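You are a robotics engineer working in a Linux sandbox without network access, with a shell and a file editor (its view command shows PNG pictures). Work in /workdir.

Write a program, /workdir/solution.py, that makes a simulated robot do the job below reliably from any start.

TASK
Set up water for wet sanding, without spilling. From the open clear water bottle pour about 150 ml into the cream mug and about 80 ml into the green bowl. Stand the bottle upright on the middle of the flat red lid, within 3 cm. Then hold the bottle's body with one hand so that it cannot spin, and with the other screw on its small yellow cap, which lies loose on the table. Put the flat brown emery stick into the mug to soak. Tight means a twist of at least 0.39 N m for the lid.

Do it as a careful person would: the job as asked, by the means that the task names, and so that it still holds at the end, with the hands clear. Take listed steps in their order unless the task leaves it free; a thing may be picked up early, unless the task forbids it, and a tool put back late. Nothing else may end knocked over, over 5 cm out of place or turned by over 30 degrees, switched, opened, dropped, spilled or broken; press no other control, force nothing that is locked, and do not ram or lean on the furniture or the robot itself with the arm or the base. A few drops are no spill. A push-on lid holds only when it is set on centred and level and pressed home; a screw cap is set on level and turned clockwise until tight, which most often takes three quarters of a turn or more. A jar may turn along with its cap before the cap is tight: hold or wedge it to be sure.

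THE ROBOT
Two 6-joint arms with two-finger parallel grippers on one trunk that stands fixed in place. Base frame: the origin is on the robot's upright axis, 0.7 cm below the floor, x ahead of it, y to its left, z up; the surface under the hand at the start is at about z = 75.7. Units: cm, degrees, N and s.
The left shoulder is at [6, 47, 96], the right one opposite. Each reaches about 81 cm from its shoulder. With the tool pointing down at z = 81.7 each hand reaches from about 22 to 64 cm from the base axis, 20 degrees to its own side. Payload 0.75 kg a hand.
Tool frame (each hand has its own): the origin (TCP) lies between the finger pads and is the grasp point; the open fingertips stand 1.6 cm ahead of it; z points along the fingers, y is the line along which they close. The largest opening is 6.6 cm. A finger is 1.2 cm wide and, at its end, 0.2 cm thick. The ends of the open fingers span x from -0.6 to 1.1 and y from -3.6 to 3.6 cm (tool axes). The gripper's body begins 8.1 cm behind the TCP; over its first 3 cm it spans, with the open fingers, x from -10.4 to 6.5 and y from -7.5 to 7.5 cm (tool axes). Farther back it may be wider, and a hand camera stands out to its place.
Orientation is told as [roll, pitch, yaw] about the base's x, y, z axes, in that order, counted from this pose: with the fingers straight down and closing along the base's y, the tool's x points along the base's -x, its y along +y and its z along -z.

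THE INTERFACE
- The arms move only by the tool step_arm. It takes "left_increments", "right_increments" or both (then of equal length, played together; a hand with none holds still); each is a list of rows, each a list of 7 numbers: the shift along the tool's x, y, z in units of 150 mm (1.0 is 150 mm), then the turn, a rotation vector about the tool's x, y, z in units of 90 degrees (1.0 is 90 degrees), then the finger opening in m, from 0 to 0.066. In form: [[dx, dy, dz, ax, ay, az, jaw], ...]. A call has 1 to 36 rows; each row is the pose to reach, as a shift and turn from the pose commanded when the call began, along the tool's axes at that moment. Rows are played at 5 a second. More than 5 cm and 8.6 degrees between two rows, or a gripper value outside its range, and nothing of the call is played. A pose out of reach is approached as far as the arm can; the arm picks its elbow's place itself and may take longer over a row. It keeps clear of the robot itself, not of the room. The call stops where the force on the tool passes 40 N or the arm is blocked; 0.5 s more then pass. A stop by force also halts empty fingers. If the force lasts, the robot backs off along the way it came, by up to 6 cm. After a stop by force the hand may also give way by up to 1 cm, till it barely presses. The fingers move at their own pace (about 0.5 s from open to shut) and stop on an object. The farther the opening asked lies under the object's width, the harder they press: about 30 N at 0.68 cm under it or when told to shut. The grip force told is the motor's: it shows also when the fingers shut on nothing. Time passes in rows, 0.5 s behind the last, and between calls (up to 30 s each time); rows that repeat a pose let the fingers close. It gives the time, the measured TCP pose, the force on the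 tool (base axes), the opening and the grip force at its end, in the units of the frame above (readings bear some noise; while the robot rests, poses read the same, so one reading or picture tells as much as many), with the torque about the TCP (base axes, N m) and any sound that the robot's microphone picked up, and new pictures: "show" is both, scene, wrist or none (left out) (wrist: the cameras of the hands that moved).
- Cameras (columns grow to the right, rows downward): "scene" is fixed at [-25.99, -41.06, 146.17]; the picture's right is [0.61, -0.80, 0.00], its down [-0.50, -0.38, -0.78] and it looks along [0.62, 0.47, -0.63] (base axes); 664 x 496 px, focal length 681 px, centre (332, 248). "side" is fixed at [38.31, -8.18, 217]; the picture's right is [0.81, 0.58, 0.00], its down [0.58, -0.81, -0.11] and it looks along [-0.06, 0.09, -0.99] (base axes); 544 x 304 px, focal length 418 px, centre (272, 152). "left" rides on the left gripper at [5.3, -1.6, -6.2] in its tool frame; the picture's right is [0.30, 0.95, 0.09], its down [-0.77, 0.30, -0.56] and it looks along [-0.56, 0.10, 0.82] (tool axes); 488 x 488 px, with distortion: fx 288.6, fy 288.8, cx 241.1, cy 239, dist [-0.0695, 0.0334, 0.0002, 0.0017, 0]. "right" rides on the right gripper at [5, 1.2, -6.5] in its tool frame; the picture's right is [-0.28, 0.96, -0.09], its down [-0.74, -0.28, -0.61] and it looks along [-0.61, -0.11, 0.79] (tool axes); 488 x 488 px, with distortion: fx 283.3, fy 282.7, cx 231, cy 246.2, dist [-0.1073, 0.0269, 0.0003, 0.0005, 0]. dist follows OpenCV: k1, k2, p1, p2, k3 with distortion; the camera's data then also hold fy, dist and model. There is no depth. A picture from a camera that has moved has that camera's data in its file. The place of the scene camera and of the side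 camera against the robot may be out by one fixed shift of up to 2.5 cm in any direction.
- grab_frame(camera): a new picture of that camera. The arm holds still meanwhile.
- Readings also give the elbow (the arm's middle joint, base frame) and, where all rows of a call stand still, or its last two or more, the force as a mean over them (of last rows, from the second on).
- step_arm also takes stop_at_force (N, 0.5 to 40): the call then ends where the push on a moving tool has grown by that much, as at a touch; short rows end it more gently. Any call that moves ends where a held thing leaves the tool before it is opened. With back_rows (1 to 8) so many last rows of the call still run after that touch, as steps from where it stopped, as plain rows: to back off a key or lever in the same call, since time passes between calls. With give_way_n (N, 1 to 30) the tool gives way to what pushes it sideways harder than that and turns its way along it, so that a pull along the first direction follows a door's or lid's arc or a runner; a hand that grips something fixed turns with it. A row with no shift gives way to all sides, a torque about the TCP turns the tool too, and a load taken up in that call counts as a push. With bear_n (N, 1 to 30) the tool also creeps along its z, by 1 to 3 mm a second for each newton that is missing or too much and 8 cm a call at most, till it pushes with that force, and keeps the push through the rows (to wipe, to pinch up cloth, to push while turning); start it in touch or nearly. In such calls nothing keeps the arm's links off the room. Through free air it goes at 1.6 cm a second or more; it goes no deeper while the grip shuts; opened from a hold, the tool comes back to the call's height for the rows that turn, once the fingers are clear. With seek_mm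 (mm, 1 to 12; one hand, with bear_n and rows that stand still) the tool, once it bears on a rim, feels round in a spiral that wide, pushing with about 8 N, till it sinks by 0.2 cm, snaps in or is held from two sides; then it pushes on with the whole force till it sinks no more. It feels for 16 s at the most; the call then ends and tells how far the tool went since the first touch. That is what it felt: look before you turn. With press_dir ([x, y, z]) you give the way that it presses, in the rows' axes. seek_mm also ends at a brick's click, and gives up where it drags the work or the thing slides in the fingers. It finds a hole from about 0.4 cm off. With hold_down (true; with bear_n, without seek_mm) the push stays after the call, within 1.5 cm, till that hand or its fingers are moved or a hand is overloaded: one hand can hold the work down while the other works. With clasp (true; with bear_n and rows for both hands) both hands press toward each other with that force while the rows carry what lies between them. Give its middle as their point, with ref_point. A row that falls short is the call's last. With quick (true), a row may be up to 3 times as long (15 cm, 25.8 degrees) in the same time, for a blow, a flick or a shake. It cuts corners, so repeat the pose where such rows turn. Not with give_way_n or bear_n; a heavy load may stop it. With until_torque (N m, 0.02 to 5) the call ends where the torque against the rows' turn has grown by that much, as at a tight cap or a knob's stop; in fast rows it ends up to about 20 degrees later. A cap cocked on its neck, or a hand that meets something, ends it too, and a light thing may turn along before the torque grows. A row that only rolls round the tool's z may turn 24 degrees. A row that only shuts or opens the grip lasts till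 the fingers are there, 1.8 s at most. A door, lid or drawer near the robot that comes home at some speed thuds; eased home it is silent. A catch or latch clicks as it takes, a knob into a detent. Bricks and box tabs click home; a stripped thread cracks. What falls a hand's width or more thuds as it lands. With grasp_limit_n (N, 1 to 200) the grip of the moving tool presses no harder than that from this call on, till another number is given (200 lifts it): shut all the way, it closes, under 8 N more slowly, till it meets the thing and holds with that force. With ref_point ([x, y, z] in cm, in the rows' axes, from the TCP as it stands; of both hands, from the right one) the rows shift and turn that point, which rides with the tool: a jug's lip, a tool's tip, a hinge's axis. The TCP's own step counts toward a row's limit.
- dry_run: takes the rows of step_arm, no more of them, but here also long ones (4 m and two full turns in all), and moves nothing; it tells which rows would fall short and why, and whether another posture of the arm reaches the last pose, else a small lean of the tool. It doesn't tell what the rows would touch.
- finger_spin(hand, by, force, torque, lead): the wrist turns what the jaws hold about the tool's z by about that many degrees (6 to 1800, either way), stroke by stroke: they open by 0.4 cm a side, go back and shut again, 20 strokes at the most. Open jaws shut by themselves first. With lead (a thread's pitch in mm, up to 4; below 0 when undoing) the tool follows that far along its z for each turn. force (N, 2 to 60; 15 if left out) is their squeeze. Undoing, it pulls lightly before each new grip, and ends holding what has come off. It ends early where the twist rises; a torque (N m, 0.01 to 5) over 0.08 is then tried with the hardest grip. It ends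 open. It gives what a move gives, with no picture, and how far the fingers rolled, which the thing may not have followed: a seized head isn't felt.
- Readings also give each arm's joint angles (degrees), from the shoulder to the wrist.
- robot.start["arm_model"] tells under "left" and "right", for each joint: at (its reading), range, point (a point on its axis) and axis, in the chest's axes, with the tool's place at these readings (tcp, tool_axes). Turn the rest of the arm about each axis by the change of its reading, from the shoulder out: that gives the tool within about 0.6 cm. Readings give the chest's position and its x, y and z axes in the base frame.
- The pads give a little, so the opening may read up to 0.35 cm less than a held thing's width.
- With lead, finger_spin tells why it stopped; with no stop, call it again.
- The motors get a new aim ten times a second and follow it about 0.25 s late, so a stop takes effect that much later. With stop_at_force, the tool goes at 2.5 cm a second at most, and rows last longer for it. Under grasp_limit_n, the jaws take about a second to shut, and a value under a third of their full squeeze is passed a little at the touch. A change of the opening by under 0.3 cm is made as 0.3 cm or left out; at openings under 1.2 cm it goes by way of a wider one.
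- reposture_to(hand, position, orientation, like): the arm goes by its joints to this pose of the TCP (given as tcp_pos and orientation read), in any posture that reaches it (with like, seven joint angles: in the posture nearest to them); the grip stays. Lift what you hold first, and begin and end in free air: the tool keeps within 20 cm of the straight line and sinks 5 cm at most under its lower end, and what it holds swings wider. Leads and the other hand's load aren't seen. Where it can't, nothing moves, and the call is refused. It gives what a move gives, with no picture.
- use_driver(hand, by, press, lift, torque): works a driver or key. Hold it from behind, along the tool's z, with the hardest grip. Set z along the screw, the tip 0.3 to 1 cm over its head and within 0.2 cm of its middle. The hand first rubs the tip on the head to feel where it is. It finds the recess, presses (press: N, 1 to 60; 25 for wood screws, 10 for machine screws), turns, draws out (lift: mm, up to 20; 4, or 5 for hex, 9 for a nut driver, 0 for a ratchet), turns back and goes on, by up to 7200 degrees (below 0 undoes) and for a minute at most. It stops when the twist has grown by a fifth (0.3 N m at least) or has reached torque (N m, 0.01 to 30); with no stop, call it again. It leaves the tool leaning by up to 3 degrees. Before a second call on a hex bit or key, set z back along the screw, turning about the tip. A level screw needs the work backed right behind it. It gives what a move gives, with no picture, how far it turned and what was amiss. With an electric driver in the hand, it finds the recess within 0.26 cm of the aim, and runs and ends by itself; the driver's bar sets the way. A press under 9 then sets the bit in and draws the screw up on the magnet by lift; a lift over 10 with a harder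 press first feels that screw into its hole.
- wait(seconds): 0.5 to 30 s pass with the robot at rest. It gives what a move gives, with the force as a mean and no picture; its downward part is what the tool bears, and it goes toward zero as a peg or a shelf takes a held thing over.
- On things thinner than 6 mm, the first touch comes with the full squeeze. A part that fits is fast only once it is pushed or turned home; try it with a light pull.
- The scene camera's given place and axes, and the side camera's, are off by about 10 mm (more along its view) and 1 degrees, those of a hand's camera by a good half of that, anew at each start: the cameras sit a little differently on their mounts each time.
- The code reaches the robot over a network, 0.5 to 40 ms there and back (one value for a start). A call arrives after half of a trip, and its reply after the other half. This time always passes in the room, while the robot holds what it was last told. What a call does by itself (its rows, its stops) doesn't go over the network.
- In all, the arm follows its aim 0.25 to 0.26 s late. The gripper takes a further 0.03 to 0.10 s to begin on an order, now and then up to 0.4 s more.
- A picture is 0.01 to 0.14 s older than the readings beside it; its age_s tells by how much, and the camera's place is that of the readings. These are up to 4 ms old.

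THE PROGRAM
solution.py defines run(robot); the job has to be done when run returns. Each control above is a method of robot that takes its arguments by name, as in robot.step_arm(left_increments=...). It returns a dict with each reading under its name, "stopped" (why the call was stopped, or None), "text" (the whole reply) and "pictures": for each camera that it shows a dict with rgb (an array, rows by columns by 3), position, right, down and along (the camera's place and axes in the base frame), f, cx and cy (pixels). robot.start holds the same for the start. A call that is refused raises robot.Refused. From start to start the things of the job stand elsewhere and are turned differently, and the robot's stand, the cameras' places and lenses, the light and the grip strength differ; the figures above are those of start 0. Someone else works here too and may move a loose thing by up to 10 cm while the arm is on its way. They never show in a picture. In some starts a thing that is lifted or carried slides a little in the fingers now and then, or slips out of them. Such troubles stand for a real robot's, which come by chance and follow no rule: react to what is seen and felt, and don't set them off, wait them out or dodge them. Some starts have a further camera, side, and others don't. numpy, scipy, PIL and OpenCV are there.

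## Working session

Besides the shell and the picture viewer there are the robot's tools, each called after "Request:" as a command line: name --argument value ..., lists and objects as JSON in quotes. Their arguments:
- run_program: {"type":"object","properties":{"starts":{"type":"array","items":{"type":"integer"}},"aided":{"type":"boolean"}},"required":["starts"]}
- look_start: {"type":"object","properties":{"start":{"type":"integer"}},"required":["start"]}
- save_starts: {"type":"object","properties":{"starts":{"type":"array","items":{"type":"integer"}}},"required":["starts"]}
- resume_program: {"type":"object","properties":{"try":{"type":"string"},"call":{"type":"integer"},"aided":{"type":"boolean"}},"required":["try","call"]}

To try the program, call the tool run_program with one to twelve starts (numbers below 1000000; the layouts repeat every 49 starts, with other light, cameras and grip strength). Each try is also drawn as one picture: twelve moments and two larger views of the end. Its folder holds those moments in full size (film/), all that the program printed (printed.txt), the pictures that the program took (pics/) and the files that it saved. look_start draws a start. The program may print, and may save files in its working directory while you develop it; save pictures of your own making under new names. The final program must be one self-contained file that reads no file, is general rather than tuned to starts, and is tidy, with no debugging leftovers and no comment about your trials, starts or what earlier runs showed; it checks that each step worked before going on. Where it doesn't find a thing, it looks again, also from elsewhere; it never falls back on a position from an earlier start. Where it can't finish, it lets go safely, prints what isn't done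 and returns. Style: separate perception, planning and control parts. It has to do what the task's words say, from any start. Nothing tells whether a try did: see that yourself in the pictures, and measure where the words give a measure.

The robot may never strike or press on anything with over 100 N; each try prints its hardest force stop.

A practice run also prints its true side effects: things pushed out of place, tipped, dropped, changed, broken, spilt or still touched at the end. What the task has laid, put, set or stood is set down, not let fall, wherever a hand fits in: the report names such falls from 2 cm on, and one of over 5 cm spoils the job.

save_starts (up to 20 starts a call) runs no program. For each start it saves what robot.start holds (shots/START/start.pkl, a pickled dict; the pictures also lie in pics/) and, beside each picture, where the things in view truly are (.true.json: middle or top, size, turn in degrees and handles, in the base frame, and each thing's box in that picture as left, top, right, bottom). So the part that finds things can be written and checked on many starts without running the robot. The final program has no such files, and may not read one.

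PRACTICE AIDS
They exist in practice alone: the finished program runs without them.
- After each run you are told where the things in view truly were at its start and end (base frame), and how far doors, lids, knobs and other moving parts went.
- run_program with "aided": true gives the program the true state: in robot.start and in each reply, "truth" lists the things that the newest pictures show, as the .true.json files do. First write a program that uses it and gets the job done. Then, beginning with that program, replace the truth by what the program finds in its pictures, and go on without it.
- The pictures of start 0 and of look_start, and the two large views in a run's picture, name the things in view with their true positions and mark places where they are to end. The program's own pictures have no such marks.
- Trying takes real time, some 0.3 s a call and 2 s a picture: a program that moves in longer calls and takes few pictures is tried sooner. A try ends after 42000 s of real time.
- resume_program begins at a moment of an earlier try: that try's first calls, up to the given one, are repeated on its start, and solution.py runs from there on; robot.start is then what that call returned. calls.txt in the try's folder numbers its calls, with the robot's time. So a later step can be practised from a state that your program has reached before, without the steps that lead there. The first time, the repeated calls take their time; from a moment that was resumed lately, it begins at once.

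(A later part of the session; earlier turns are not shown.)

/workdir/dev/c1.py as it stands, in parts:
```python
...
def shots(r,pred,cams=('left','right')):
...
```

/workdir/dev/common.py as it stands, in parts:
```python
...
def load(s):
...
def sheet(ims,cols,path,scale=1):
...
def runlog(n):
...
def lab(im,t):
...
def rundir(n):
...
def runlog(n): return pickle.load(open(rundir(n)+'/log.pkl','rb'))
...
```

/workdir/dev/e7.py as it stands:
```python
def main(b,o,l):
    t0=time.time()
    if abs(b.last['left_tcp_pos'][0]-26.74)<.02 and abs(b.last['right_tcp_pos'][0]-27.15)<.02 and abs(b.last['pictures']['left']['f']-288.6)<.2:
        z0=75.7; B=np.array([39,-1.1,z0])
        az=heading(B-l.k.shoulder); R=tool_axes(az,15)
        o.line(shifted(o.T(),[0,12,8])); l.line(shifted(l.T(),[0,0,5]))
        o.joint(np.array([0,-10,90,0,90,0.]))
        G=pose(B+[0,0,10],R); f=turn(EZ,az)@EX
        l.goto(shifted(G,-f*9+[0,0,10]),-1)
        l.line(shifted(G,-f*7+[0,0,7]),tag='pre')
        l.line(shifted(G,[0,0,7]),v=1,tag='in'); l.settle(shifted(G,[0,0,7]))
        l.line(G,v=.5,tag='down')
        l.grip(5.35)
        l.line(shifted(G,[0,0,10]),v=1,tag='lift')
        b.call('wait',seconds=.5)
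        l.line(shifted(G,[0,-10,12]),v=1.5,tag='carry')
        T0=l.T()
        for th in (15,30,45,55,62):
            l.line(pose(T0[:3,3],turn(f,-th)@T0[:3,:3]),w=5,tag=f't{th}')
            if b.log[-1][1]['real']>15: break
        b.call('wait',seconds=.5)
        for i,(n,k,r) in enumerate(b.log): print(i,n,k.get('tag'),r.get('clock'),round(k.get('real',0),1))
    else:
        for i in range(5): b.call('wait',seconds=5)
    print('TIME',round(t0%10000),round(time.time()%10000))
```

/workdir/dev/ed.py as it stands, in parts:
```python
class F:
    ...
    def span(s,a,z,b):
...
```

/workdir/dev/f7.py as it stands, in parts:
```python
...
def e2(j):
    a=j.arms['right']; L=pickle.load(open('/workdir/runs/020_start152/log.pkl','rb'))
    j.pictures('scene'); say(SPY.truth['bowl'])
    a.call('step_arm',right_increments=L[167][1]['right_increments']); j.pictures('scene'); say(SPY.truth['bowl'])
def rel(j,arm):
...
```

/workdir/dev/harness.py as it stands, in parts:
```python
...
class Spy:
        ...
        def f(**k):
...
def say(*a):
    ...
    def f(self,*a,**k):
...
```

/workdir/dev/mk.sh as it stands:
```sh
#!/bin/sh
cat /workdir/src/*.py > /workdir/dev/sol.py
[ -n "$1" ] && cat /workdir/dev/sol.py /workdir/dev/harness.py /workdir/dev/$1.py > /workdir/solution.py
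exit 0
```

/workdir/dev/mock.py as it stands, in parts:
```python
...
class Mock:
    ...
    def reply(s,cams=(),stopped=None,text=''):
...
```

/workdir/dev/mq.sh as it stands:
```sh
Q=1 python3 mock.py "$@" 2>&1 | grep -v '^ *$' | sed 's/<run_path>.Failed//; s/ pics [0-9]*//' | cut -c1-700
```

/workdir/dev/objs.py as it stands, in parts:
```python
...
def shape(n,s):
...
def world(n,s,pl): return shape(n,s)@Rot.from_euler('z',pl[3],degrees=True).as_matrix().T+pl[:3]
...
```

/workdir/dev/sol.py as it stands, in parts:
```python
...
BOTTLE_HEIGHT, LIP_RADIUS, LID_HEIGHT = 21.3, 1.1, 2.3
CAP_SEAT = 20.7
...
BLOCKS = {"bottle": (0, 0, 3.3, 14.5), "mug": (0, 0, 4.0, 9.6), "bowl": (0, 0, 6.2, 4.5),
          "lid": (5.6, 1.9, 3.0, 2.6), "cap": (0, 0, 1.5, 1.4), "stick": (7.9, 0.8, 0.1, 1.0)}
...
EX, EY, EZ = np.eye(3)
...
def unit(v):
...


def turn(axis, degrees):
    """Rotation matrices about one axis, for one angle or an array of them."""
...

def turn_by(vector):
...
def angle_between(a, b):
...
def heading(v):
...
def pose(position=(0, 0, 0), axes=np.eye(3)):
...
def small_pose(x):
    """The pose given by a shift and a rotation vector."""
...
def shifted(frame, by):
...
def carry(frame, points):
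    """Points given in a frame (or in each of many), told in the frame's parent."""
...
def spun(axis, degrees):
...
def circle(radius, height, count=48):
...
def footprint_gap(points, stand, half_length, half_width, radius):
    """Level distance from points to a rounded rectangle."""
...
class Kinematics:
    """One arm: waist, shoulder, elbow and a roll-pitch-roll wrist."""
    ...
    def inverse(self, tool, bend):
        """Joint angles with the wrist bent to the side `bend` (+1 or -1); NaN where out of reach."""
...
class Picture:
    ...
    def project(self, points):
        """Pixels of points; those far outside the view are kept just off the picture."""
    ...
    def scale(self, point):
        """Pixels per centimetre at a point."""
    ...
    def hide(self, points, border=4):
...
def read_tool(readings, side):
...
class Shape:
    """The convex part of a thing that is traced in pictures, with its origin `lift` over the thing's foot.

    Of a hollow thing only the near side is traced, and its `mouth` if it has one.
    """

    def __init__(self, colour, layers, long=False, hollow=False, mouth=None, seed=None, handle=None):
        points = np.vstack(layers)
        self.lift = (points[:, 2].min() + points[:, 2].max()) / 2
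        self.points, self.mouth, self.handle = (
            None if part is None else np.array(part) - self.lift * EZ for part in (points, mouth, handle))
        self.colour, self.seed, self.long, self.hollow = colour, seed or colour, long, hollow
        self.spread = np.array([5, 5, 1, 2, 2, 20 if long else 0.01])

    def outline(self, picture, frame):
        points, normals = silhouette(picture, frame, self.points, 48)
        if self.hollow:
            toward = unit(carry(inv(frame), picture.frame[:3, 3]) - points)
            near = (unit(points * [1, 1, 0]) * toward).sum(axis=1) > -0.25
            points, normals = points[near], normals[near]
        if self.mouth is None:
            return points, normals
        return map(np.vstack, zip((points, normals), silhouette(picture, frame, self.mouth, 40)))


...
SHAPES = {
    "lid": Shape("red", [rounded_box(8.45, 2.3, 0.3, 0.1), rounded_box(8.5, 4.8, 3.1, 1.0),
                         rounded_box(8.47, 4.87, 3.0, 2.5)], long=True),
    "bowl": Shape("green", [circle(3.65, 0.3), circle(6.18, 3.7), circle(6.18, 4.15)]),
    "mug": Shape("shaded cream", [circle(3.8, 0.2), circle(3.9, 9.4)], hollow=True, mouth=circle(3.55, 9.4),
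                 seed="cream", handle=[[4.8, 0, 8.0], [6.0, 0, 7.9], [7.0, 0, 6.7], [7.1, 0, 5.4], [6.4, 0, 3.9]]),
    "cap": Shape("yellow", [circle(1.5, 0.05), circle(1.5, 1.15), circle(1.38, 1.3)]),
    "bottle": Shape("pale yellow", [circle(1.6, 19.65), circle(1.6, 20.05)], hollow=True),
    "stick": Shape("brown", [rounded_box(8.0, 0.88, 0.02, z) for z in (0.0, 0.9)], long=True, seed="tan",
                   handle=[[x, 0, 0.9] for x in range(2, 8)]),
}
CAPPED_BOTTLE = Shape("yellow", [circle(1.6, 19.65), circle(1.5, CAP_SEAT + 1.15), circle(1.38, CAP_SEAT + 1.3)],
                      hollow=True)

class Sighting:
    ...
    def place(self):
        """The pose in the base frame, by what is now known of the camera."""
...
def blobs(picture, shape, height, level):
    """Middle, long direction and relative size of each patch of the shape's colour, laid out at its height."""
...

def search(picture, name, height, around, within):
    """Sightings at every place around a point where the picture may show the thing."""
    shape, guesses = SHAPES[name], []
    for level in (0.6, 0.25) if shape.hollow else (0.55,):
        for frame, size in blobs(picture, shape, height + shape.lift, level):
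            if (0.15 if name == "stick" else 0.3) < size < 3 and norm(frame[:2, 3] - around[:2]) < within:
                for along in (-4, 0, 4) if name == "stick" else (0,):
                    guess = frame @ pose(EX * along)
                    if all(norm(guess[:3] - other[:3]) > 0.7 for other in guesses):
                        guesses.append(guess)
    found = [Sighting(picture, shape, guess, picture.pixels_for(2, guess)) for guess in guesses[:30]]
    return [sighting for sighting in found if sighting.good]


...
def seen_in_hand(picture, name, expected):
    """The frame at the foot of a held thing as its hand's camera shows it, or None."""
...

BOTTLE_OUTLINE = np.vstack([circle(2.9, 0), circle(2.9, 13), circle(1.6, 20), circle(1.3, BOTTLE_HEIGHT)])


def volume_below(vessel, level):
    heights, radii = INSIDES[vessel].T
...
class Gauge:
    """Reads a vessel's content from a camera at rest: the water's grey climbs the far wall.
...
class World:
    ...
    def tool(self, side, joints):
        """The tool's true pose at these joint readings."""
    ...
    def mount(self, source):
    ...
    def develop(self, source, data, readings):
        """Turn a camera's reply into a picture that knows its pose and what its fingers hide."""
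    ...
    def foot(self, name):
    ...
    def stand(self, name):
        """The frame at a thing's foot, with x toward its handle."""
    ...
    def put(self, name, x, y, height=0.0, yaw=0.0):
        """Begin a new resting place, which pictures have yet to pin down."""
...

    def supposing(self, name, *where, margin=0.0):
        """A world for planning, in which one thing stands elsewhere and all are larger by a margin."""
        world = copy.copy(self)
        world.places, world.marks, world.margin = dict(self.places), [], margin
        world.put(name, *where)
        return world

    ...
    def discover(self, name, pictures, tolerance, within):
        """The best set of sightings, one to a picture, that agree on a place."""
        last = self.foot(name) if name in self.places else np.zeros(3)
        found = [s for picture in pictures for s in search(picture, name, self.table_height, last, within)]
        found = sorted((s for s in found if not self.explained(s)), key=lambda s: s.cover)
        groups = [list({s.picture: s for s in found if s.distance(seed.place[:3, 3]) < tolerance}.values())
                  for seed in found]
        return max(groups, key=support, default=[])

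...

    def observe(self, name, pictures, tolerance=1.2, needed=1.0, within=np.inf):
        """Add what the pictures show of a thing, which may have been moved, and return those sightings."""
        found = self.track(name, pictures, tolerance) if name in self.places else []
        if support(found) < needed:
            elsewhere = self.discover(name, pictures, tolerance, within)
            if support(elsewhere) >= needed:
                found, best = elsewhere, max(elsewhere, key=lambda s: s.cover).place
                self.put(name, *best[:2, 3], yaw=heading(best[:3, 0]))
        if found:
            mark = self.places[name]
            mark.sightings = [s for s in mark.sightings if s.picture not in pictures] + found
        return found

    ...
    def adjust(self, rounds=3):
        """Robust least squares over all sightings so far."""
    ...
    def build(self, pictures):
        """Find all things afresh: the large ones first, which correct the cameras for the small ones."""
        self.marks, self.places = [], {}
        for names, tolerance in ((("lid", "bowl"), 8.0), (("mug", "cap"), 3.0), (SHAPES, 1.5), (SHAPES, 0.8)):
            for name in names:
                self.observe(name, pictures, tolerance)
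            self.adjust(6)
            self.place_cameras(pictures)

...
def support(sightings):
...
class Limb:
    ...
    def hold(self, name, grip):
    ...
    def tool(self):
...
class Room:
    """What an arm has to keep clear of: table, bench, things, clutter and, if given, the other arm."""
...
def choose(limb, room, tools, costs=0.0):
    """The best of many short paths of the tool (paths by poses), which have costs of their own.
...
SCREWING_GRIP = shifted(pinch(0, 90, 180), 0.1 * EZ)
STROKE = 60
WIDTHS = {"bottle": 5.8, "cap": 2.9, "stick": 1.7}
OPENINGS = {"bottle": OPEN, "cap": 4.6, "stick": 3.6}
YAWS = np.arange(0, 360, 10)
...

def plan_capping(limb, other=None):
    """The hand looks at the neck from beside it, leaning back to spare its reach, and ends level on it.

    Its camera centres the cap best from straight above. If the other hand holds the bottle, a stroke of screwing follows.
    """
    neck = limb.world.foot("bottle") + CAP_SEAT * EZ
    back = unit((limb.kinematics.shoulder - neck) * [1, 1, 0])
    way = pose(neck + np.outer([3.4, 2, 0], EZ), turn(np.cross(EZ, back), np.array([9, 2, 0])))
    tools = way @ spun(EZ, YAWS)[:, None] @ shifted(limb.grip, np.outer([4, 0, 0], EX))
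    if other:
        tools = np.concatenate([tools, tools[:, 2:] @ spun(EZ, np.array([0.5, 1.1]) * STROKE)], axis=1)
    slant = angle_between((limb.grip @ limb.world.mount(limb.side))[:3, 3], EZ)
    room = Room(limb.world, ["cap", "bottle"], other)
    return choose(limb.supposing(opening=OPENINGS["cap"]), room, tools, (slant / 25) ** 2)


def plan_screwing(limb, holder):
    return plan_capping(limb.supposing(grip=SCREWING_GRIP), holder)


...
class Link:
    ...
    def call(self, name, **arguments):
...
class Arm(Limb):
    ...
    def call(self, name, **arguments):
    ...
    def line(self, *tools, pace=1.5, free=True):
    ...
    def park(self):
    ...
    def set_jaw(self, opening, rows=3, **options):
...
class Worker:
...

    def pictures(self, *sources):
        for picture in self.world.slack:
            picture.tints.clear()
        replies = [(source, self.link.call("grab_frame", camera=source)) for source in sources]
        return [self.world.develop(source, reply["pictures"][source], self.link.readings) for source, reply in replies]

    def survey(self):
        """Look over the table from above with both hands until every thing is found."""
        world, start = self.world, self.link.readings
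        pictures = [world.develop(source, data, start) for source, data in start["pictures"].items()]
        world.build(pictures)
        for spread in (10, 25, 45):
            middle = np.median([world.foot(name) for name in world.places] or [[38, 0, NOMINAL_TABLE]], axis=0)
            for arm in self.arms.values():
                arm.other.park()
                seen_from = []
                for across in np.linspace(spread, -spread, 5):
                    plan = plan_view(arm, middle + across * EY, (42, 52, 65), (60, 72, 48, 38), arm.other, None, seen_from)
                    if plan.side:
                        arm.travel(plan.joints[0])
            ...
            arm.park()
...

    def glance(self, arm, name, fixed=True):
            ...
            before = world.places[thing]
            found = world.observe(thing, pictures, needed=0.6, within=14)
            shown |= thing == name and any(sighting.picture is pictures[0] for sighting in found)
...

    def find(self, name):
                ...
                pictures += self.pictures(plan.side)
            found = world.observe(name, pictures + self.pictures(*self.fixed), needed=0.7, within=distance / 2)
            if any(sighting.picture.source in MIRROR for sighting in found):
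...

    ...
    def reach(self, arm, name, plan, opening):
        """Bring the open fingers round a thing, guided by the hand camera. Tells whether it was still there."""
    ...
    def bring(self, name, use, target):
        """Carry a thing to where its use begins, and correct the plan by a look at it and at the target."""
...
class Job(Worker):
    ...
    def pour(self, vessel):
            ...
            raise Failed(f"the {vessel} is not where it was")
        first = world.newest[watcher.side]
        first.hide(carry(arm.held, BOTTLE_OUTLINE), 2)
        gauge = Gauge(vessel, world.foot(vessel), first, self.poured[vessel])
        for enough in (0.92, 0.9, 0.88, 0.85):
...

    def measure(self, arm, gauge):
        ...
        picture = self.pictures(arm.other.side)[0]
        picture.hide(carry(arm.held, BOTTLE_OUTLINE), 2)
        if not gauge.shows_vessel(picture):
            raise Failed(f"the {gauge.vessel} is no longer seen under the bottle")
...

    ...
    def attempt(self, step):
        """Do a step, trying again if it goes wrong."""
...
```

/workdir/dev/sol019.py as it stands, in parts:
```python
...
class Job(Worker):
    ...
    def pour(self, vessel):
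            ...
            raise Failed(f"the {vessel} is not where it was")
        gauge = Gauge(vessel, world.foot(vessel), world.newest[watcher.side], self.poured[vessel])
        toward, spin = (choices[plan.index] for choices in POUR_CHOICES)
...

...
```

View /tmp/a.png

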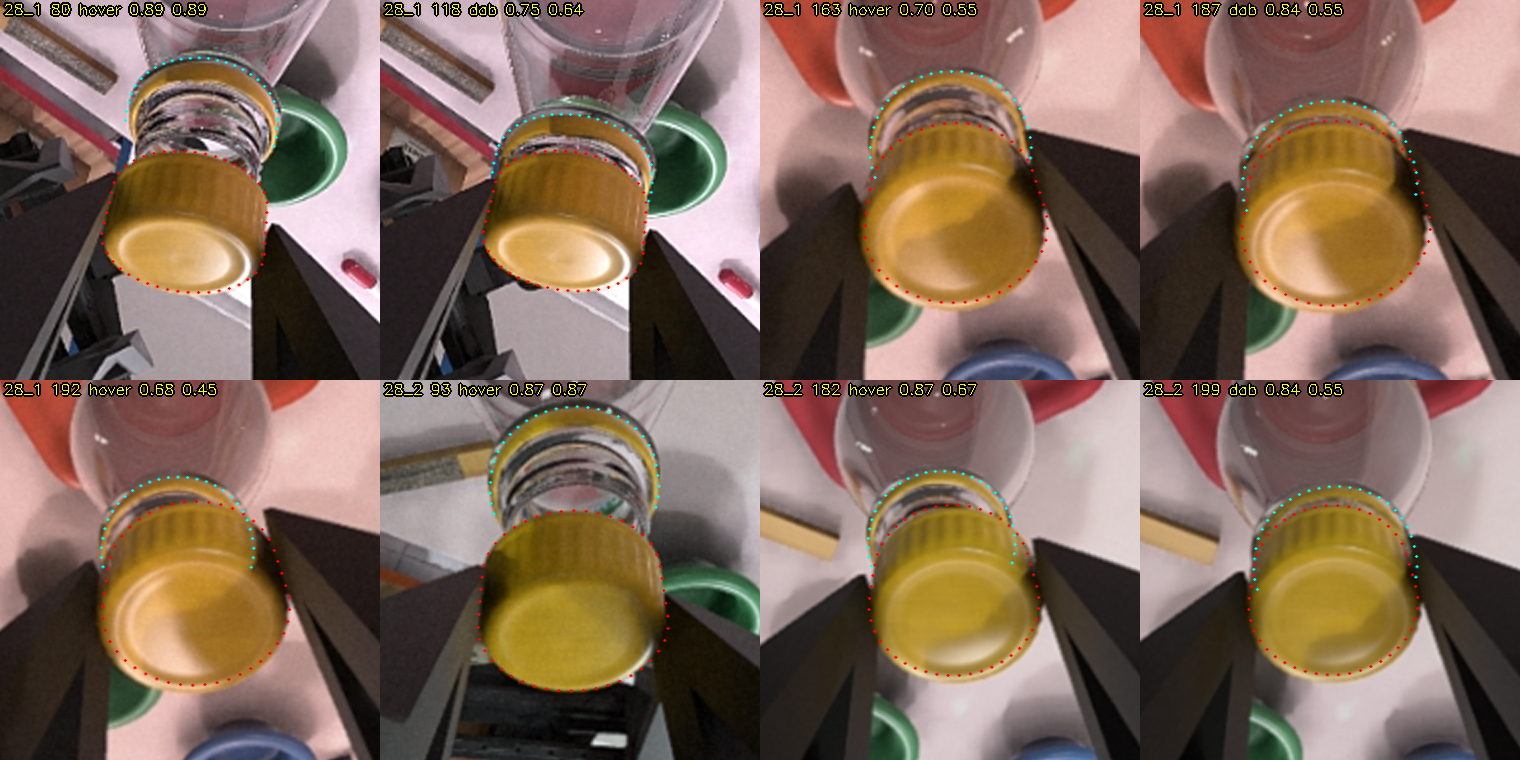

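```bash
cd /workdir/dev; cat rp.py; python3 - <<'EOF'
from c1 import *
from sn import outline
import sol as S
ims=[]; N=dict(pickle.load(open(rundir('28_6')+'/notes.pkl','rb')))
for p in shots('28_6',lambda i,t:i in(93,94,95,98),('left','right','scene','side')):
    im=p.rgb.copy(); n=N[min(j for j in N if j>=p.i)]; w=n['places']['bottle']
    for c,col in ((np.array([28.4,-8.9,77.85+19.85]),(0,255,0)),(np.array([w[0],w[1],w[2]+n['table']+19.85]),(255,0,0))):
        cv2.circle(im,tuple(p.project(c).astype(int).tolist()),int(p.scale(c)*2.6),col,1)
    ims.append(lab(im,f'{p.i} {p.source}'))
sheet(ims,2,'/tmp/a.png')
EOF
```

```text
from common import *
import importlib,warnings; warnings.simplefilter('ignore')
class End(BaseException): pass
class Replay:
    class Refused(Exception): pass
    def __init__(s,r,upto): s.L=runlog(r); s.start=s.L[0][2]; s.i=0; s.upto=upto
    def __getattr__(s,name):
        def f(**k):
            s.i+=1
            if s.i>s.upto: raise End
            assert s.L[s.i][0]==name,(s.i,name); return s.L[s.i][2]
        return f
def replay(r,upto,mod):
    S=importlib.import_module(mod); J=[]; init=S.Job.__init__
    def grab(s,robot): init(s,robot); J.append(s)
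    S.Job.__init__=grab
    def guard(g):
        def f(a,*r,**k):
            old={n:getattr(a,n) for n in('command','aim','senses','jaw')}
            try: return g(a,*r,**k)
            except End: vars(a).update(old); raise
        return f
    for n in('play','set_jaw','roll'): setattr(S.Arm,n,guard(getattr(S.Arm,n)))
    try: S.run(Replay(r,upto))
    except End: pass
    S.Job.__init__=init; return J[0]
def port(j):
    "the same state under the present code"
    import sol as S
    W=S.World({h:S.Kinematics(h,j.link.robot.start) for h in S.MIRROR})
    for k in 'mounts cloths errors table handles free_spots clutter'.split(): setattr(W,k,getattr(j.world,k))
    for n,m in j.world.places.items(): W.put(n,*m.where)
    A={h:S.Limb(h,W).supposing(joints=a.joints,opening=a.opening).hold(a.load,a.grip) for h,a in j.arms.items()}
    for h in A: A[h].other=A[S.OTHER[h]]
    return W,A
```

View /tmp/a.png

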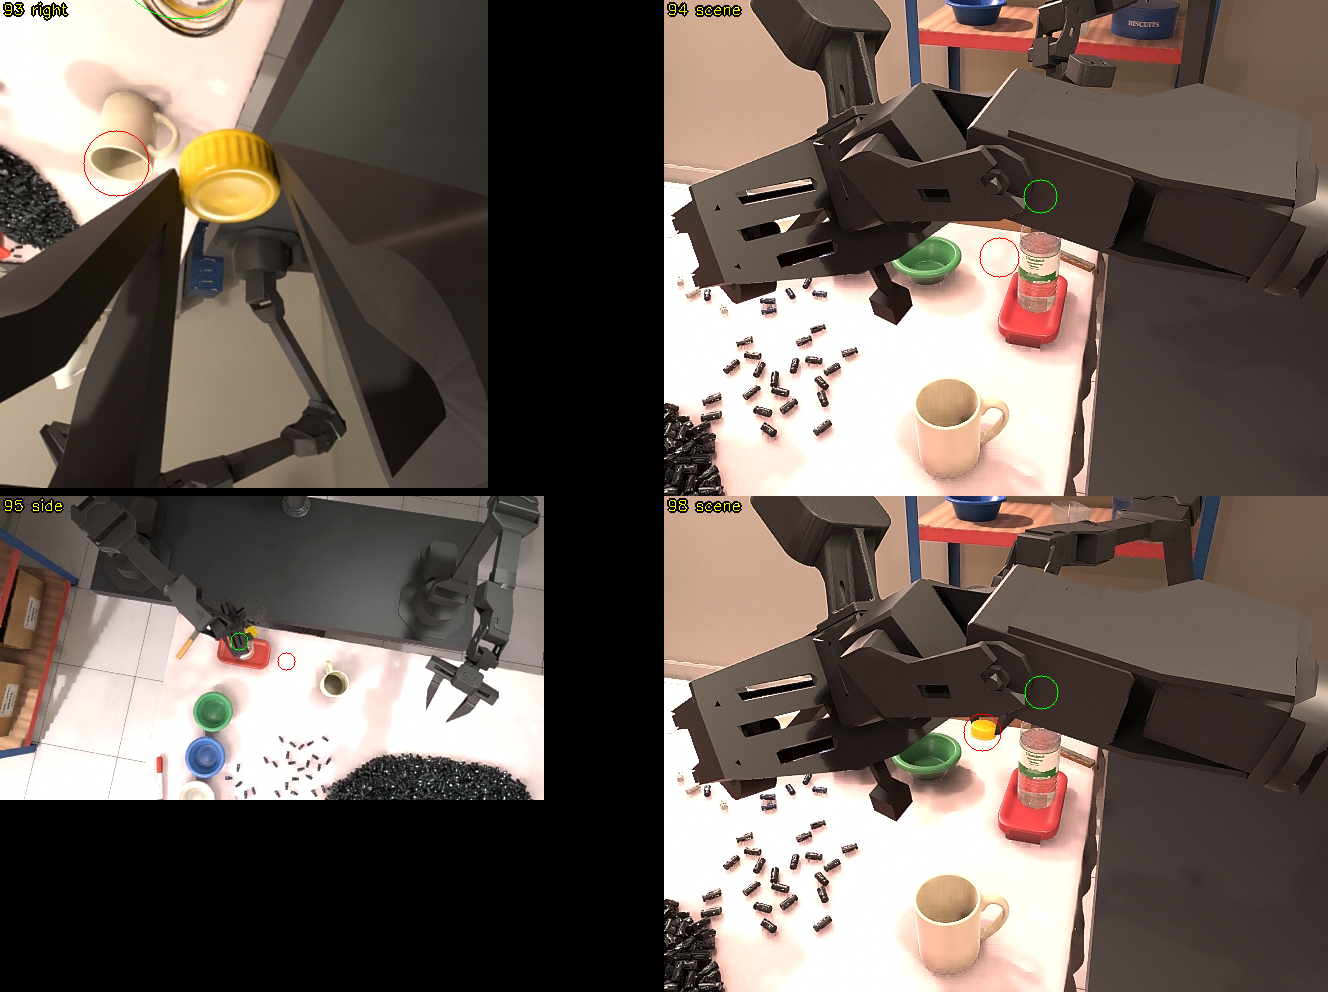

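```bash
cd /workdir/dev; python3 - <<'EOF'
from common import *
L=runlog('28_6')
for i in range(161,168):
    o=L[i][2]; print(i,L[i][0],len(L[i][1].get('right_increments',[])),o['right_joint angles'],o['right_tcp_pos'],o['right_wrist_force'],o['right_torque'])
print(L[162][2]['text'][:700])
import sol as S
K=S.Kinematics('right',L[0][2])
for i in (162,163,164,165):
    T=S.read_tool(L[i-1][2],'right'); R=np.array(L[i][1]['right_increments']); P=T@S.small_pose(R[:,:6]*np.repeat([15,90],3))
    n={162:21,163:8,164:11,165:15}[i]
    print(i); print(np.c_[K.inverse(P,1),P[:,:3,3]][max(n-7,0):n+1:2].round())
EOF
```

```text
161 step_arm 0 [60.3, 8.5, 0.0, 91.3, 17.0, 56.6, -45.9] [25.61, -2.89, 102.15] [-0.5, -4.0, 3.3] [-0.33, 0.32, 0.17]
162 step_arm 27 [55.9, 16.3, 0.0, 94.2, -16.5, 51.8, 54.5] [36.94, -9.36, 94.24] [-2.1, -3.4, 1.2] [0.25, 0.36, 0.17]
163 step_arm 19 [55.3, 15.8, 0.0, 95.6, -19.1, 48.7, 64.2] [37.89, -9.55, 94.32] [-2.8, -4.3, 0.4] [0.39, 0.39, 0.19]
164 step_arm 27 [54.7, 15.2, 0.0, 96.8, -21.5, 46.0, 72.8] [38.8, -9.84, 94.54] [-0.6, -0.7, 3.3] [0.0, 0.68, 0.0]
165 step_arm 35 [54.2, 14.9, 0.0, 98.3, -23.4, 43.7, 78.6] [39.32, -10.23, 94.31] [0.0, -1.3, 0.2] [0.02, -0.04, 0.01]
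166 step_arm 13 [51.9, 42.0, 0.0, 76.7, -0.3, 40.0, 4.0] [41.87, -1.31, 81.33] [-12.0, -14.4, 3.6] [-0.28, 0.08, 0.02]
167 step_arm 6 [52.0, 46.2, 0.0, 73.7, -0.4, 39.3, 3.9] [42.29, -0.64, 78.86] [-12.0, -14.4, 5.1] [-0.38, 0.14, 0.04]
clock: 293.2
left_tcp_pos: [38.24, 32.97, 121.77]
left_orientation: [-4.7, -68.6, -30.8]
left_wrist_force: [-2.6, 1.3, -4.2]
left_torque: [-0.14, -0.24, 0.14]
left_opening: 4.58
left_finger_force: 0.1
left_joint angles: [10.2, -34.6, 0.0, 115.1, 39.0, 39.9, -40.0]
left_elbow: [-5.91, 49.19, 124.11]
right_tcp_pos: [36.94, -9.36, 94.24]
right_orientation: [4.6, -22.4, 8.7]
right_wrist_force: [-2.1, -3.4, 1.2]
right_torque: [0.25, 0.36, 0.17]
right_opening: 3.06
right_finger_force: 12.5
right_joint angles: [55.9, 16.3, 0.0, 94.2, -16.5, 51.8, 54.5]
right_elbow: [13.9, -35.3, 123.1]
right joints allow a turn about the tool's z of: [120.0, -230.0]
chest position: [-0.02, -0.01, 96.0]
chest axes: 
162
[[ 57.  14.  89. -11.  60.  34.  35.  -8.  98.]
 [ 56.  17.  92. -14.  56.  44.  36.  -9.  95.]
 [ 56.  19.  95. -17.  53.  54.  37. -10.  91.]
 [ 55.  22.  99. -21.  49.  64.  37. -12.  87.]]
163
[[ 56.  17.  95. -17.  51.  57.  37. -10.  94.]
 [ 55.  18.  96. -19.  50.  60.  37. -10.  92.]
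 [ 55.  20.  98. -20.  48.  64.  37. -11.  90.]
 [ 55.  21.  99. -21.  47.  68.  38. -12.  88.]]
164
[[ 55.  18.  97. -21.  47.  68.  38. -10.  92.]
 [ 55.  19.  98. -21.  47.  70.  38. -11.  91.]
 [ 55.  20.  99. -22.  46.  71.  38. -11.  90.]
 [ 55.  21. 100. -23.  45.  73.  38. -11.  88.]]
165
[[ 54.  18.  99. -23.  45.  76.  39. -11.  91.]
 [ 54.  19. 100. -24.  44.  77.  39. -11.  90.]
 [ 54.  20. 100. -24.  44.  78.  39. -11.  89.]
 [ 54.  20. 101. -24.  44.  79.  38. -12.  88.]]
```

```bash
cd /workdir/dev; cat ed.py; python3 - <<'EOF'
from ed import F
with F('20') as f:
    f('''    Of a hollow thing only the near side is traced, and its `mouth` if it has one.
    """

    def __init__(self, colour, layers, long=False, hollow=False, mouth=None, seed=None, handle=None):''','''    Of a hollow thing only the near side is traced, and its `mouth` if it has one. It takes `proof` whole outlines,
    summed over pictures, to believe that the thing is at a new place.
    """

    def __init__(self, colour, layers, long=False, hollow=False, mouth=None, seed=None, handle=None, proof=0.7):''')
    f('self.colour, self.seed, self.long, self.hollow = colour, seed or colour, long, hollow','self.colour, self.seed, self.long, self.hollow, self.proof = colour, seed or colour, long, hollow, proof')
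    f('circle(1.5, 1.15), circle(1.38, 1.3)]),','circle(1.5, 1.15), circle(1.38, 1.3)], proof=1.1),')
    f('[circle(1.6, 19.65), circle(1.6, 20.05)], hollow=True),','[circle(1.55, 19.65), circle(1.55, 20.05)], hollow=True, proof=1.2),')
with F('30') as f:
    f('''    def observe(self, name, pictures, tolerance=1.2, needed=1.0, within=np.inf):''','''    def observe(self, name, pictures, within, tolerance=1.2, needed=0.5):''')
    f('if support(elsewhere) >= needed:','if support(elsewhere) >= max(needed, SHAPES[name].proof):')
    f('self.put(name, *best[:2, 3], yaw=heading(best[:3, 0]))','self.put(name, *best[:2, 3], self.ground(name, best[:3, 3]), heading(best[:3, 0]))')
    f('self.observe(name, pictures, tolerance)','self.observe(name, pictures, np.inf, tolerance, needed=1.0)')
    f('''        last = self.foot(name) if name in self.places else np.zeros(3)
        found = [s for picture in pictures for s in search(picture, name, self.table_height, last, within)]''','''        last = self.foot(name) if name in self.places else self.table_height * EZ
        found = [s for picture in pictures for s in search(picture, name, last, within)]''')
    f('''    def supposing(self, name, *where, margin=0.0):''','''    def ground(self, name, point):
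        """How high over the table a thing stands at a point."""
        on_lid = name != "lid" and "lid" in self.places and footprint_gap(point, self.stand("lid"), *BLOCKS["lid"][:3]) < 0
        return LID_HEIGHT * on_lid

    def supposing(self, name, *where, margin=0.0):''')
with F('20') as f:
    f('def search(picture, name, height, around, within):','def search(picture, name, around, within):')
    f('blobs(picture, shape, height + shape.lift, level)','blobs(picture, shape, around[2] + shape.lift, level)')
with F('25') as f:
    f('''BOTTLE_OUTLINE = np.vstack([circle(2.9, 0), circle(2.9, 13), circle(1.6, 20), circle(1.3, BOTTLE_HEIGHT)])


''','')
with F('20') as f:
    f('''                      hollow=True)


class Sighting''','''                      hollow=True)
OUTLINES = {name: shape.points + shape.lift * EZ for name, shape in SHAPES.items()}
OUTLINES["bottle"] = np.vstack([circle(2.9, 0), circle(2.9, 13), circle(1.6, 20), circle(1.3, BOTTLE_HEIGHT)])


class Sighting''')
with F('80') as f:
    f.span('    def pictures(self','    def survey','''    def pictures(self, *sources):
        """New pictures, in which what another hand carries is left out."""
        for picture in self.world.slack:
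            picture.tints.clear()
        replies = [(source, self.link.call("grab_frame", camera=source)) for source in sources]
        new = [self.world.develop(source, reply["pictures"][source], self.link.readings) for source, reply in replies]
        for picture, arm in itertools.product(new, self.arms.values()):
            if arm.load and arm.side != picture.source:
                picture.hide(carry(arm.held, OUTLINES[arm.load]), 2)
        return new

''')
    f('world.observe(thing, pictures, needed=0.6, within=14)','world.observe(thing, pictures, within=12)')
    f('needed=0.7, within=distance / 2)','within=distance / 2, needed=0.7)')
with F('90') as f:
    f('''        first = world.newest[watcher.side]
        first.hide(carry(arm.held, BOTTLE_OUTLINE), 2)
        gauge = Gauge(vessel, world.foot(vessel), first, self.poured[vessel])''','''        gauge = Gauge(vessel, world.foot(vessel), world.newest[watcher.side], self.poured[vessel])''')
    f('''        picture.hide(carry(arm.held, BOTTLE_OUTLINE), 2)
''','')
with F('60') as f:
    f.span('def plan_capping','def plan_screwing','''def rocked(cap, count, degrees=ROCKING):
    """Frames of the cap as it tips round in a cone about the middle of its edge."""
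    return cap @ pose(axes=turn_by(circle(degrees, 0, count)))


def plan_capping(limb, other=None):
    """The hand comes down on the neck, at first leaning back to spare its reach.

    Then it rocks the cap, with its camera looking under it; or it turns the cap, if the other hand holds the bottle.
    """
    neck = limb.world.foot("bottle") + CAP_SEAT * EZ
    back = unit((limb.kinematics.shoulder - neck) * [1, 1, 0])
    way = pose(neck + np.outer([3.4, 2, 0], EZ), turn(np.cross(EZ, back), np.array([9, 2, 0])))
    then = way[2] @ spun(EZ, np.array([-0.5, -1.1]) * STROKE) if other else rocked(shifted(way[2], 0.6 * EZ), 6)
    tools = np.concatenate([way, then]) @ spun(EZ, YAWS)[:, None] @ limb.grip
    slant = angle_between((limb.grip @ limb.world.mount(limb.side))[:3, 3], EZ)
    room = Room(limb.world, ["cap", "bottle"], other)
    return choose(limb.supposing(opening=OPENINGS["cap"]), room, tools, np.interp(slant, (20, 28, 50), (40, 5, 0)))


''')
    f('STROKE = 60','STROKE, ROCKING = 60, 7')
EOF
cat > f9.py <<'EOF'
def rel(j,arm):
    m=inv(j.world.stand('bottle')@pose(CAP_SEAT*EZ))@arm.held; return m[:3,3]
def look(j,arm,tag):
    SPY.stack.append(tag); W=j.world; P=j.pictures(arm.side); seen=seen_in_hand(P[0],'cap',arm.held)
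    if seen is not None: arm.hold('cap',inv(seen)@arm.tool)
    W.put('bottle',*W.places['bottle'].where); f=W.observe('bottle',P,0,needed=0); W.adjust()
    T=SPY.truth; c,b=T['cap'],T['bottle']; SPY.stack.pop(); r=rel(j,arm); t=np.subtract(c['centre'],b['centre'])-[0,0,10.7]
    say('REL',tag,int(seen is not None),'%.1f'%support(f),r,'true',t,c['tilt'],b['tilt']); return r,t[2]<.2
def e3(j):
    W=j.world; arm,plan=j.bring('cap',plan_capping,'bottle'); arm.other.park()
    arm.line(plan.tools[1]); seat=plan.tools[2]; G=arm.grip
    def hover(s): arm.line(shifted(s,1.7*EZ),pace=.5); arm.line(shifted(s,1.2*EZ),pace=.3)
    hover(seat); r,_=look(j,arm,'hover'); seat=shifted(seat,-r*[1,1,0]); seat[2,3]=arm.tool[2,3]-r[2]
    for k in range(12):
        offset=turn(EZ,k*137.)@EX*[.15,.3,.22][k%3]; s=shifted(seat,offset); deg=(5,8)[k%2]
        if k==6: arm.set_jaw(0,4,grasp_limit_n=28)
        hover(s); low=shifted(s,-0.3*EZ); arm.line(low,pace=0.2,free=False); r,ok=look(j,arm,'dab')
        for sense in(1,-1):
            if ok: break
            cone=rocked(low@inv(G),12,deg)[::sense]@G
            arm.line(*cone,*cone[:2],low,pace=.6,free=False); r,ok=look(j,arm,f' rock{deg}')
        arm.line(shifted(arm.tool,1.2*EZ),pace=.3)
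    arm.line(plan.tools[1],plan.tools[0])
def main(robot):
    j=Job(robot); j.attempt(j.survey); j.attempt(j.stand_bottle); e3(j)
EOF
sh mk.sh f9; sh mq.sh '[3,5,6,16]';  for n in 3 5 6 16; do echo == $n; grep -E 'FAILED|bring.*cap.*->' /tmp/m/$n/printed.txt | cut -c1-170; done; grep REL /tmp/m/3/printed.txt | head -8; cp sol.py sol029.py
```

```text
class F:
    def __init__(s,n):
        import glob; s.p=glob.glob(f'/workdir/src/{n}*')[0]; s.s=open(s.p).read()
    def __enter__(s): return s
    def __exit__(s,t,*a):
        if t is None: open(s.p,'w').write(s.s)
    def __call__(s,a,b,n=1):
        assert s.s.count(a)>=1,('missing',a)
        assert n==0 or s.s.count(a)==n,('count',s.s.count(a),a)
        s.s=s.s.replace(a,b)
    def span(s,a,z,b):
        i=s.s.index(a); j=s.s.index(z,i+1) if z else len(s.s); s.s=s.s[:i]+b+s.s[j:]
3 sim 428 cpu 18 ml 0/0/0 lid 0.1  
5 sim 458 cpu 18 ml 0/0/0 lid 0.0  
6 sim 431 cpu 17 ml 0/0/0 lid 0.2  
16 sim 420 cpu 17 ml 0/0/0 lid 1.3  
== 3
[70 t=144]  bring(cap, ., bottle) -> (left,Plan(2.8 left #29 [71. 29. 59. -7. 73.  1.]))  
== 5
[90 t=173]  bring(cap, ., bottle) -> (right,Plan(0.1 right #35 [ 65.  13.  93. 134. -64. -86.]))  cpu 1.9
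== 6
[72 t=148]  bring(cap, ., bottle) -> (left,Plan(0.8 left #29 [70. 25. 72. -8. 46.  1.]))  
== 16
[70 t=135]  bring(cap, ., bottle) -> (left,Plan(0.1 left #26 [ 50.  14.  87.  27.  56. -63.]))  
[74 t=148] REL hover 1 1.0 [0.   0.05 1.6 ] true [ 0.01  0.04 11.6 ] 0 0
[78 t=154] REL dab 1 0.9 [ 0.12 -0.05  0.02] true [ 0.13 -0.06 10.  ] 0 0
[80 t=160] REL  rock5 1 0.9 [ 0.14 -0.02  0.01] true [ 0.15 -0.04 10.  ] 0 0
[82 t=166] REL  rock5 1 1.0 [ 0.19 -0.13  0.54] true [ 0.18 -0.12 10.55] 0 0
[87 t=174] REL dab 1 1.0 [-0.23  0.19  0.54] true [-0.23  0.19 10.55] 0 0
[90 t=183] REL  rock8 1 1.0 [-0.24  0.18  0.53] true [-0.24  0.19 10.55] 0 0
[93 t=192] REL  rock8 1 0.9 [-0.22  0.12  0.57] true [-0.2   0.09 10.55] 0 0
[98 t=200] REL dab 1 1.0 [ 0.01 -0.27  0.52] true [ 0.   -0.25 10.55] 0 0
```

```bash
cd /workdir/dev; python3 - <<'EOF'
from ed import F
with F('30') as f:
    f('''        on_lid = name != "lid" and "lid" in self.places and footprint_gap(point, self.stand("lid"), *BLOCKS["lid"][:3]) < 0
        return LID_HEIGHT * on_lid
''','''        if name == "lid" or "lid" not in self.places:
            return 0.0
        return LID_HEIGHT * (footprint_gap(point, self.stand("lid"), *BLOCKS["lid"][:3]) < -1)
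''')
EOF
sh mk.sh f9; sh mq.sh '[3,5]'; cp sol.py sol029.py
```

```text
3 sim 428 cpu 16 ml 0/0/0 lid 0.1  
5 sim 458 cpu 17 ml 0/0/0 lid 0.0  
```

Request:
run_program --starts '[3,5,6,16]' --aided true

```text
start 3: the program ran to its end; ended at 428 s after 191 calls; force stops 0; side effects: water bottle/cap is still touched; picture: runs/029_start3/film.png
truly, at the start (base frame, cm): water bottle middle [39.6, -4.2, 86.3], turned 47.0 degrees; mug middle [37.6, 9.5, 80.4], turned -134.0 degrees; bowl middle [48.0, -19.3, 77.9], turned -89.0 degrees; lid middle [27.2, -5.7, 77.5], turned 93.0 degrees; emery stick middle [31.0, -22.7, 76.2], turned -5.0 degrees; lid middle [27.1, 6.7, 76.3], turned 119.0 degrees; cord lock button middle [49.5, 12.5, 76.2], slid to -0.0 (shut 0.0, open 0.4); cord lock middle [50.3, 13.3, 76.2], turned 45.0 degrees; blocked cord lock middle [50.6, 16.7, 76.2], turned 154.0 degrees; cord lock button middle [48.4, 22.9, 76.2], slid to -0.0 (shut 0.0, open 0.4); springless cord lock middle [46.3, 26.3, 76.2], turned 69.0 degrees; cord lock button middle [50.0, 20.2, 76.2], slid to -0.0 (shut 0.0, open 0.4); blocked cord lock middle [49.3, 22.1, 76.2], turned -133.0 degrees; cord lock middle [51.0, 19.7, 76.2], turned -118.0 degrees; cord lock button middle [46.7, 27.3, 76.2], slid to -0.0 (shut 0.0, open 0.4); cord lock button middle [53.5, 16.2, 76.2], slid to -0.0 (shut 0.0, open 0.4)
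truly, at the end (base frame, cm): water bottle middle [27.6, -7.3, 91.4], turned 73.0 degrees; mug middle [37.6, 9.5, 80.4], turned -134.0 degrees; bowl middle [48.0, -19.3, 77.9], turned -89.0 degrees; lid middle [27.2, -5.7, 77.5], turned 93.0 degrees; emery stick middle [31.0, -22.7, 76.2], turned -5.0 degrees; lid middle [26.8, -6.5, 101.9], turned 135.0 degrees; cord lock middle [50.3, 13.3, 76.2], turned 45.0 degrees; blocked cord lock middle [50.6, 16.7, 76.2], turned 154.0 degrees; bowl middle [60.9, -8.3, 77.9], turned 94.0 degrees; springless cord lock middle [57.7, 10.2, 76.2], turned -44.0 degrees; cord lock middle [51.0, 19.7, 76.2], turned -118.0 degrees; cord lock middle [54.6, 16.3, 76.2], turned -84.0 degrees; blocked cord lock middle [49.3, 22.1, 76.2], turned -133.0 degrees; cord lock middle [61.7, 2.1, 76.2], turned -174.0 degrees
truly, parts that move: cord lock button slides from 0 (shut) to 4 (open) mm: -0 at the start, -0 to -0 on the way, -0 at the end
                                                                                                                                                                                                                                                                                                                                                                                                                                                                                                                                                                                                                                                                                                                                                                                                                                                                                                                                                                                                                                                                                                                                                                                                                                                                                                                                                                                                                                                             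                                                                                                                                                                                                                                                                                                                                                                                                                                                                                                                                                                                                                                                                                                                                                                                                                                                                                                                                                                                                                                                                                                                             [] [0, 0]

start 5: the program ran to its end; ended at 464 s after 207 calls; force stops 0; side effects: water bottle/cap is still touched; picture: runs/029_start5/film.png
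truly, at the start (base frame, cm): water bottle middle [49.6, -5.5, 86.1], turned 141.0 degrees; mug middle [46.9, 23.9, 80.2], turned 145.0 degrees; bowl middle [56.5, -20.4, 77.7], turned -97.0 degrees; lid middle [38.2, -10.7, 77.3], turned 97.0 degrees; emery stick middle [30.5, -21.4, 75.9], turned 95.0 degrees; lid middle [38.3, 0.3, 76.1], turned 102.0 degrees
truly, at the end (base frame, cm): water bottle middle [37.7, -10.9, 88.4], turned 119.0 degrees; mug middle [46.9, 23.9, 80.2], turned 145.0 degrees; bowl middle [56.5, -20.4, 77.7], turned -97.0 degrees; lid middle [38.2, -10.7, 77.3], turned 96.0 degrees; emery stick middle [30.5, -21.4, 75.9], turned 95.0 degrees; lid middle [37.6, -10.8, 103.0], turned 67.0 degrees; cord lock button middle [62.4, 6.1, 76.0], slid to -0.0 (shut 0.0, open 0.4); cord lock middle [63.2, 6.8, 76.0], turned 42.0 degrees; blocked cord lock middle [63.7, 10.3, 76.0], turned 151.0 degrees; bowl middle [72.7, -15.3, 77.7], turned 91.0 degrees; cord lock button middle [64.2, 11.2, 76.0], slid to -0.0 (shut 0.0, open 0.4)
truly, parts that move: cord lock button slides from 0 (shut) to 4 (open) mm: -0 at the start, -0 to -0 on the way, -0 at the end
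                                                                                                                                                                                                                                                                                                                                                                                                                                                                                                                                                                                                                                                                                                                                                                                                                                                                                                                                                                                                                                                                                                                                                                                                                                                                                                                                                                                                                                                                                                                                                                                                                                                                                                                                                                                                                                                                                                                                                                                                                                                                                                                                                                                                                                                                                                                                                                                                                                                                                                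                                                                                          [] [0, 0]

start 6: the program ran to its end; ended at 444 s after 197 calls; force stops 0; side effects: water bottle/cap is still touched; picture: runs/029_start6/film.png
truly, at the start (base frame, cm): water bottle middle [44.8, 0.8, 86.2], turned -146.0 degrees; mug middle [33.3, 19.8, 80.3], turned -156.0 degrees; bowl middle [49.2, -15.4, 77.8], turned 179.0 degrees; lid middle [28.8, -9.2, 77.4], turned 89.0 degrees; emery stick middle [27.1, -26.9, 76.1], turned 154.0 degrees; lid middle [30.7, 2.4, 76.2], turned 40.0 degrees; springless cord lock middle [51.9, 20.6, 76.1], turned 64.0 degrees; cord lock button middle [53.8, 6.6, 76.1], slid to -0.0 (shut 0.0, open 0.4); cord lock button middle [53.7, 17.0, 76.1], slid to -0.0 (shut 0.0, open 0.4); cord lock button middle [52.4, 21.6, 76.1], slid to -0.0 (shut 0.0, open 0.4); cord lock middle [54.7, 7.3, 76.1], turned 40.0 degrees; blocked cord lock middle [54.4, 16.1, 76.1], turned -139.0 degrees; blocked cord lock middle [55.3, 10.7, 76.1], turned 149.0 degrees; cord lock button middle [55.0, 14.2, 76.1], slid to -0.0 (shut 0.0, open 0.4); cord lock button middle [55.8, 11.6, 76.1], slid to -0.0 (shut 0.0, open 0.4); cord lock middle [55.9, 13.6, 76.1], turned -124.0 degrees
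truly, at the end (base frame, cm): water bottle middle [28.2, -8.6, 88.5], turned 174.0 degrees; mug middle [33.3, 19.8, 80.3], turned -156.0 degrees; bowl middle [49.2, -15.4, 77.8], turned 179.0 degrees; lid middle [28.8, -9.2, 77.4], turned 89.0 degrees; emery stick middle [27.1, -26.9, 76.1], turned 154.0 degrees; lid middle [28.4, -9.1, 102.8], turned 104.0 degrees; cord lock button middle [53.8, 6.6, 76.1], slid to -0.0 (shut 0.0, open 0.4); cord lock middle [54.7, 7.3, 76.1], turned 40.0 degrees; blocked cord lock middle [55.3, 10.7, 76.1], turned 149.0 degrees; cord lock button middle [55.8, 11.6, 76.1], slid to -0.0 (shut 0.0, open 0.4); bowl middle [63.2, -15.2, 77.8], turned 89.0 degrees; cord lock button middle [60.9, 2.7, 76.1], slid to -0.0 (shut 0.0, open 0.4); cord lock button middle [58.0, 9.8, 76.1], slid to -0.0 (shut 0.0, open 0.4); cord lock button middle [55.0, 14.2, 76.1], slid to -0.0 (shut 0.0, open 0.4); cord lock middle [55.9, 13.6, 76.1], turned -124.0 degrees
truly, parts that move: cord lock button slides from 0 (shut) to 4 (open) mm: -0 at the start, -0 to -0 on the way, -0 at the end
                                                                                                                                                                                                                                                                                                                                                                                                                                                                                                                                                                                                                                                                                                                                                                                                                                                                                                                                                                                                                                                                                                                                                                                                                                                                                                                  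                                                                                                                                                                                                                                                                                                                                                                                                                                                                                                                                                                                                                                                                                                                                                                                                                                                                                                                                                                                                                                                                                                                                                                                                                                                                        [] [0, 0]

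start 16: the program ran to its end; ended at 434 s after 194 calls; force stops 0; side effects: water bottle/cap is still touched; picture: runs/029_start16/film.png
truly, at the start (base frame, cm): water bottle middle [48.7, 6.6, 86.3], turned 28.0 degrees; mug middle [47.7, 18.6, 80.4], turned -103.0 degrees; bowl middle [49.5, -7.0, 77.9], turned 68.0 degrees; lid middle [33.0, 1.4, 77.5], turned 86.0 degrees; emery stick middle [31.0, -12.4, 76.1], turned -20.0 degrees; lid middle [34.6, 12.6, 76.3], turned 72.0 degrees; springless cord lock middle [56.5, 30.5, 76.2], turned 62.0 degrees; cord lock button middle [57.9, 16.5, 76.2], slid to -0.0 (shut 0.0, open 0.4); blocked cord lock middle [58.9, 26.0, 76.2], turned -141.0 degrees; cord lock middle [58.8, 17.2, 76.2], turned 38.0 degrees; cord lock button middle [59.4, 24.0, 76.2], slid to -0.0 (shut 0.0, open 0.4); blocked cord lock middle [59.5, 20.5, 76.2], turned 147.0 degrees; cord lock middle [60.3, 23.4, 76.2], turned -126.0 degrees; cord lock button middle [62.3, 19.6, 76.2], slid to -0.0 (shut 0.0, open 0.4); cord lock middle [62.8, 28.6, 76.2], turned -26.0 degrees; cord lock middle [63.4, 19.6, 76.2], turned -91.0 degrees
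truly, at the end (base frame, cm): water bottle middle [32.5, 2.6, 88.6], turned -6.0 degrees; mug middle [47.7, 18.6, 80.4], turned -103.0 degrees; bowl middle [49.5, -7.0, 77.9], turned 68.0 degrees; lid middle [32.9, 1.5, 77.5], turned 86.0 degrees; emery stick middle [31.0, -12.4, 76.1], turned -20.0 degrees; lid middle [32.8, 2.4, 103.0], turned 54.0 degrees; blocked cord lock middle [59.5, 20.5, 76.2], turned 147.0 degrees; bowl middle [66.6, -5.6, 77.9], turned 87.0 degrees; cord lock middle [60.3, 23.4, 76.2], turned -126.0 degrees; blocked cord lock middle [58.9, 26.0, 76.2], turned -141.0 degrees; cord lock middle [63.4, 19.6, 76.2], turned -91.0 degrees
truly, parts that move: cord lock button slides from 0 (shut) to 4 (open) mm: -0 at the start, -0 to -0 on the way, -0 at the end
                                                                                                                                                                                                                                                                                                                                                                                                                                                                                                                                                                                                                                                                                                                                                                                                                                                                                                                                                                                                                                                                                                                                                                                                                                                                                                                                                                                                                                                                                                                                                                                                                                                            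                                                                                                                                                                                                                                                                                                                                                                                                                                                                                                                                                                                                                                                                                                                                                                                                                                                                                                                              [] [0, 0]
```

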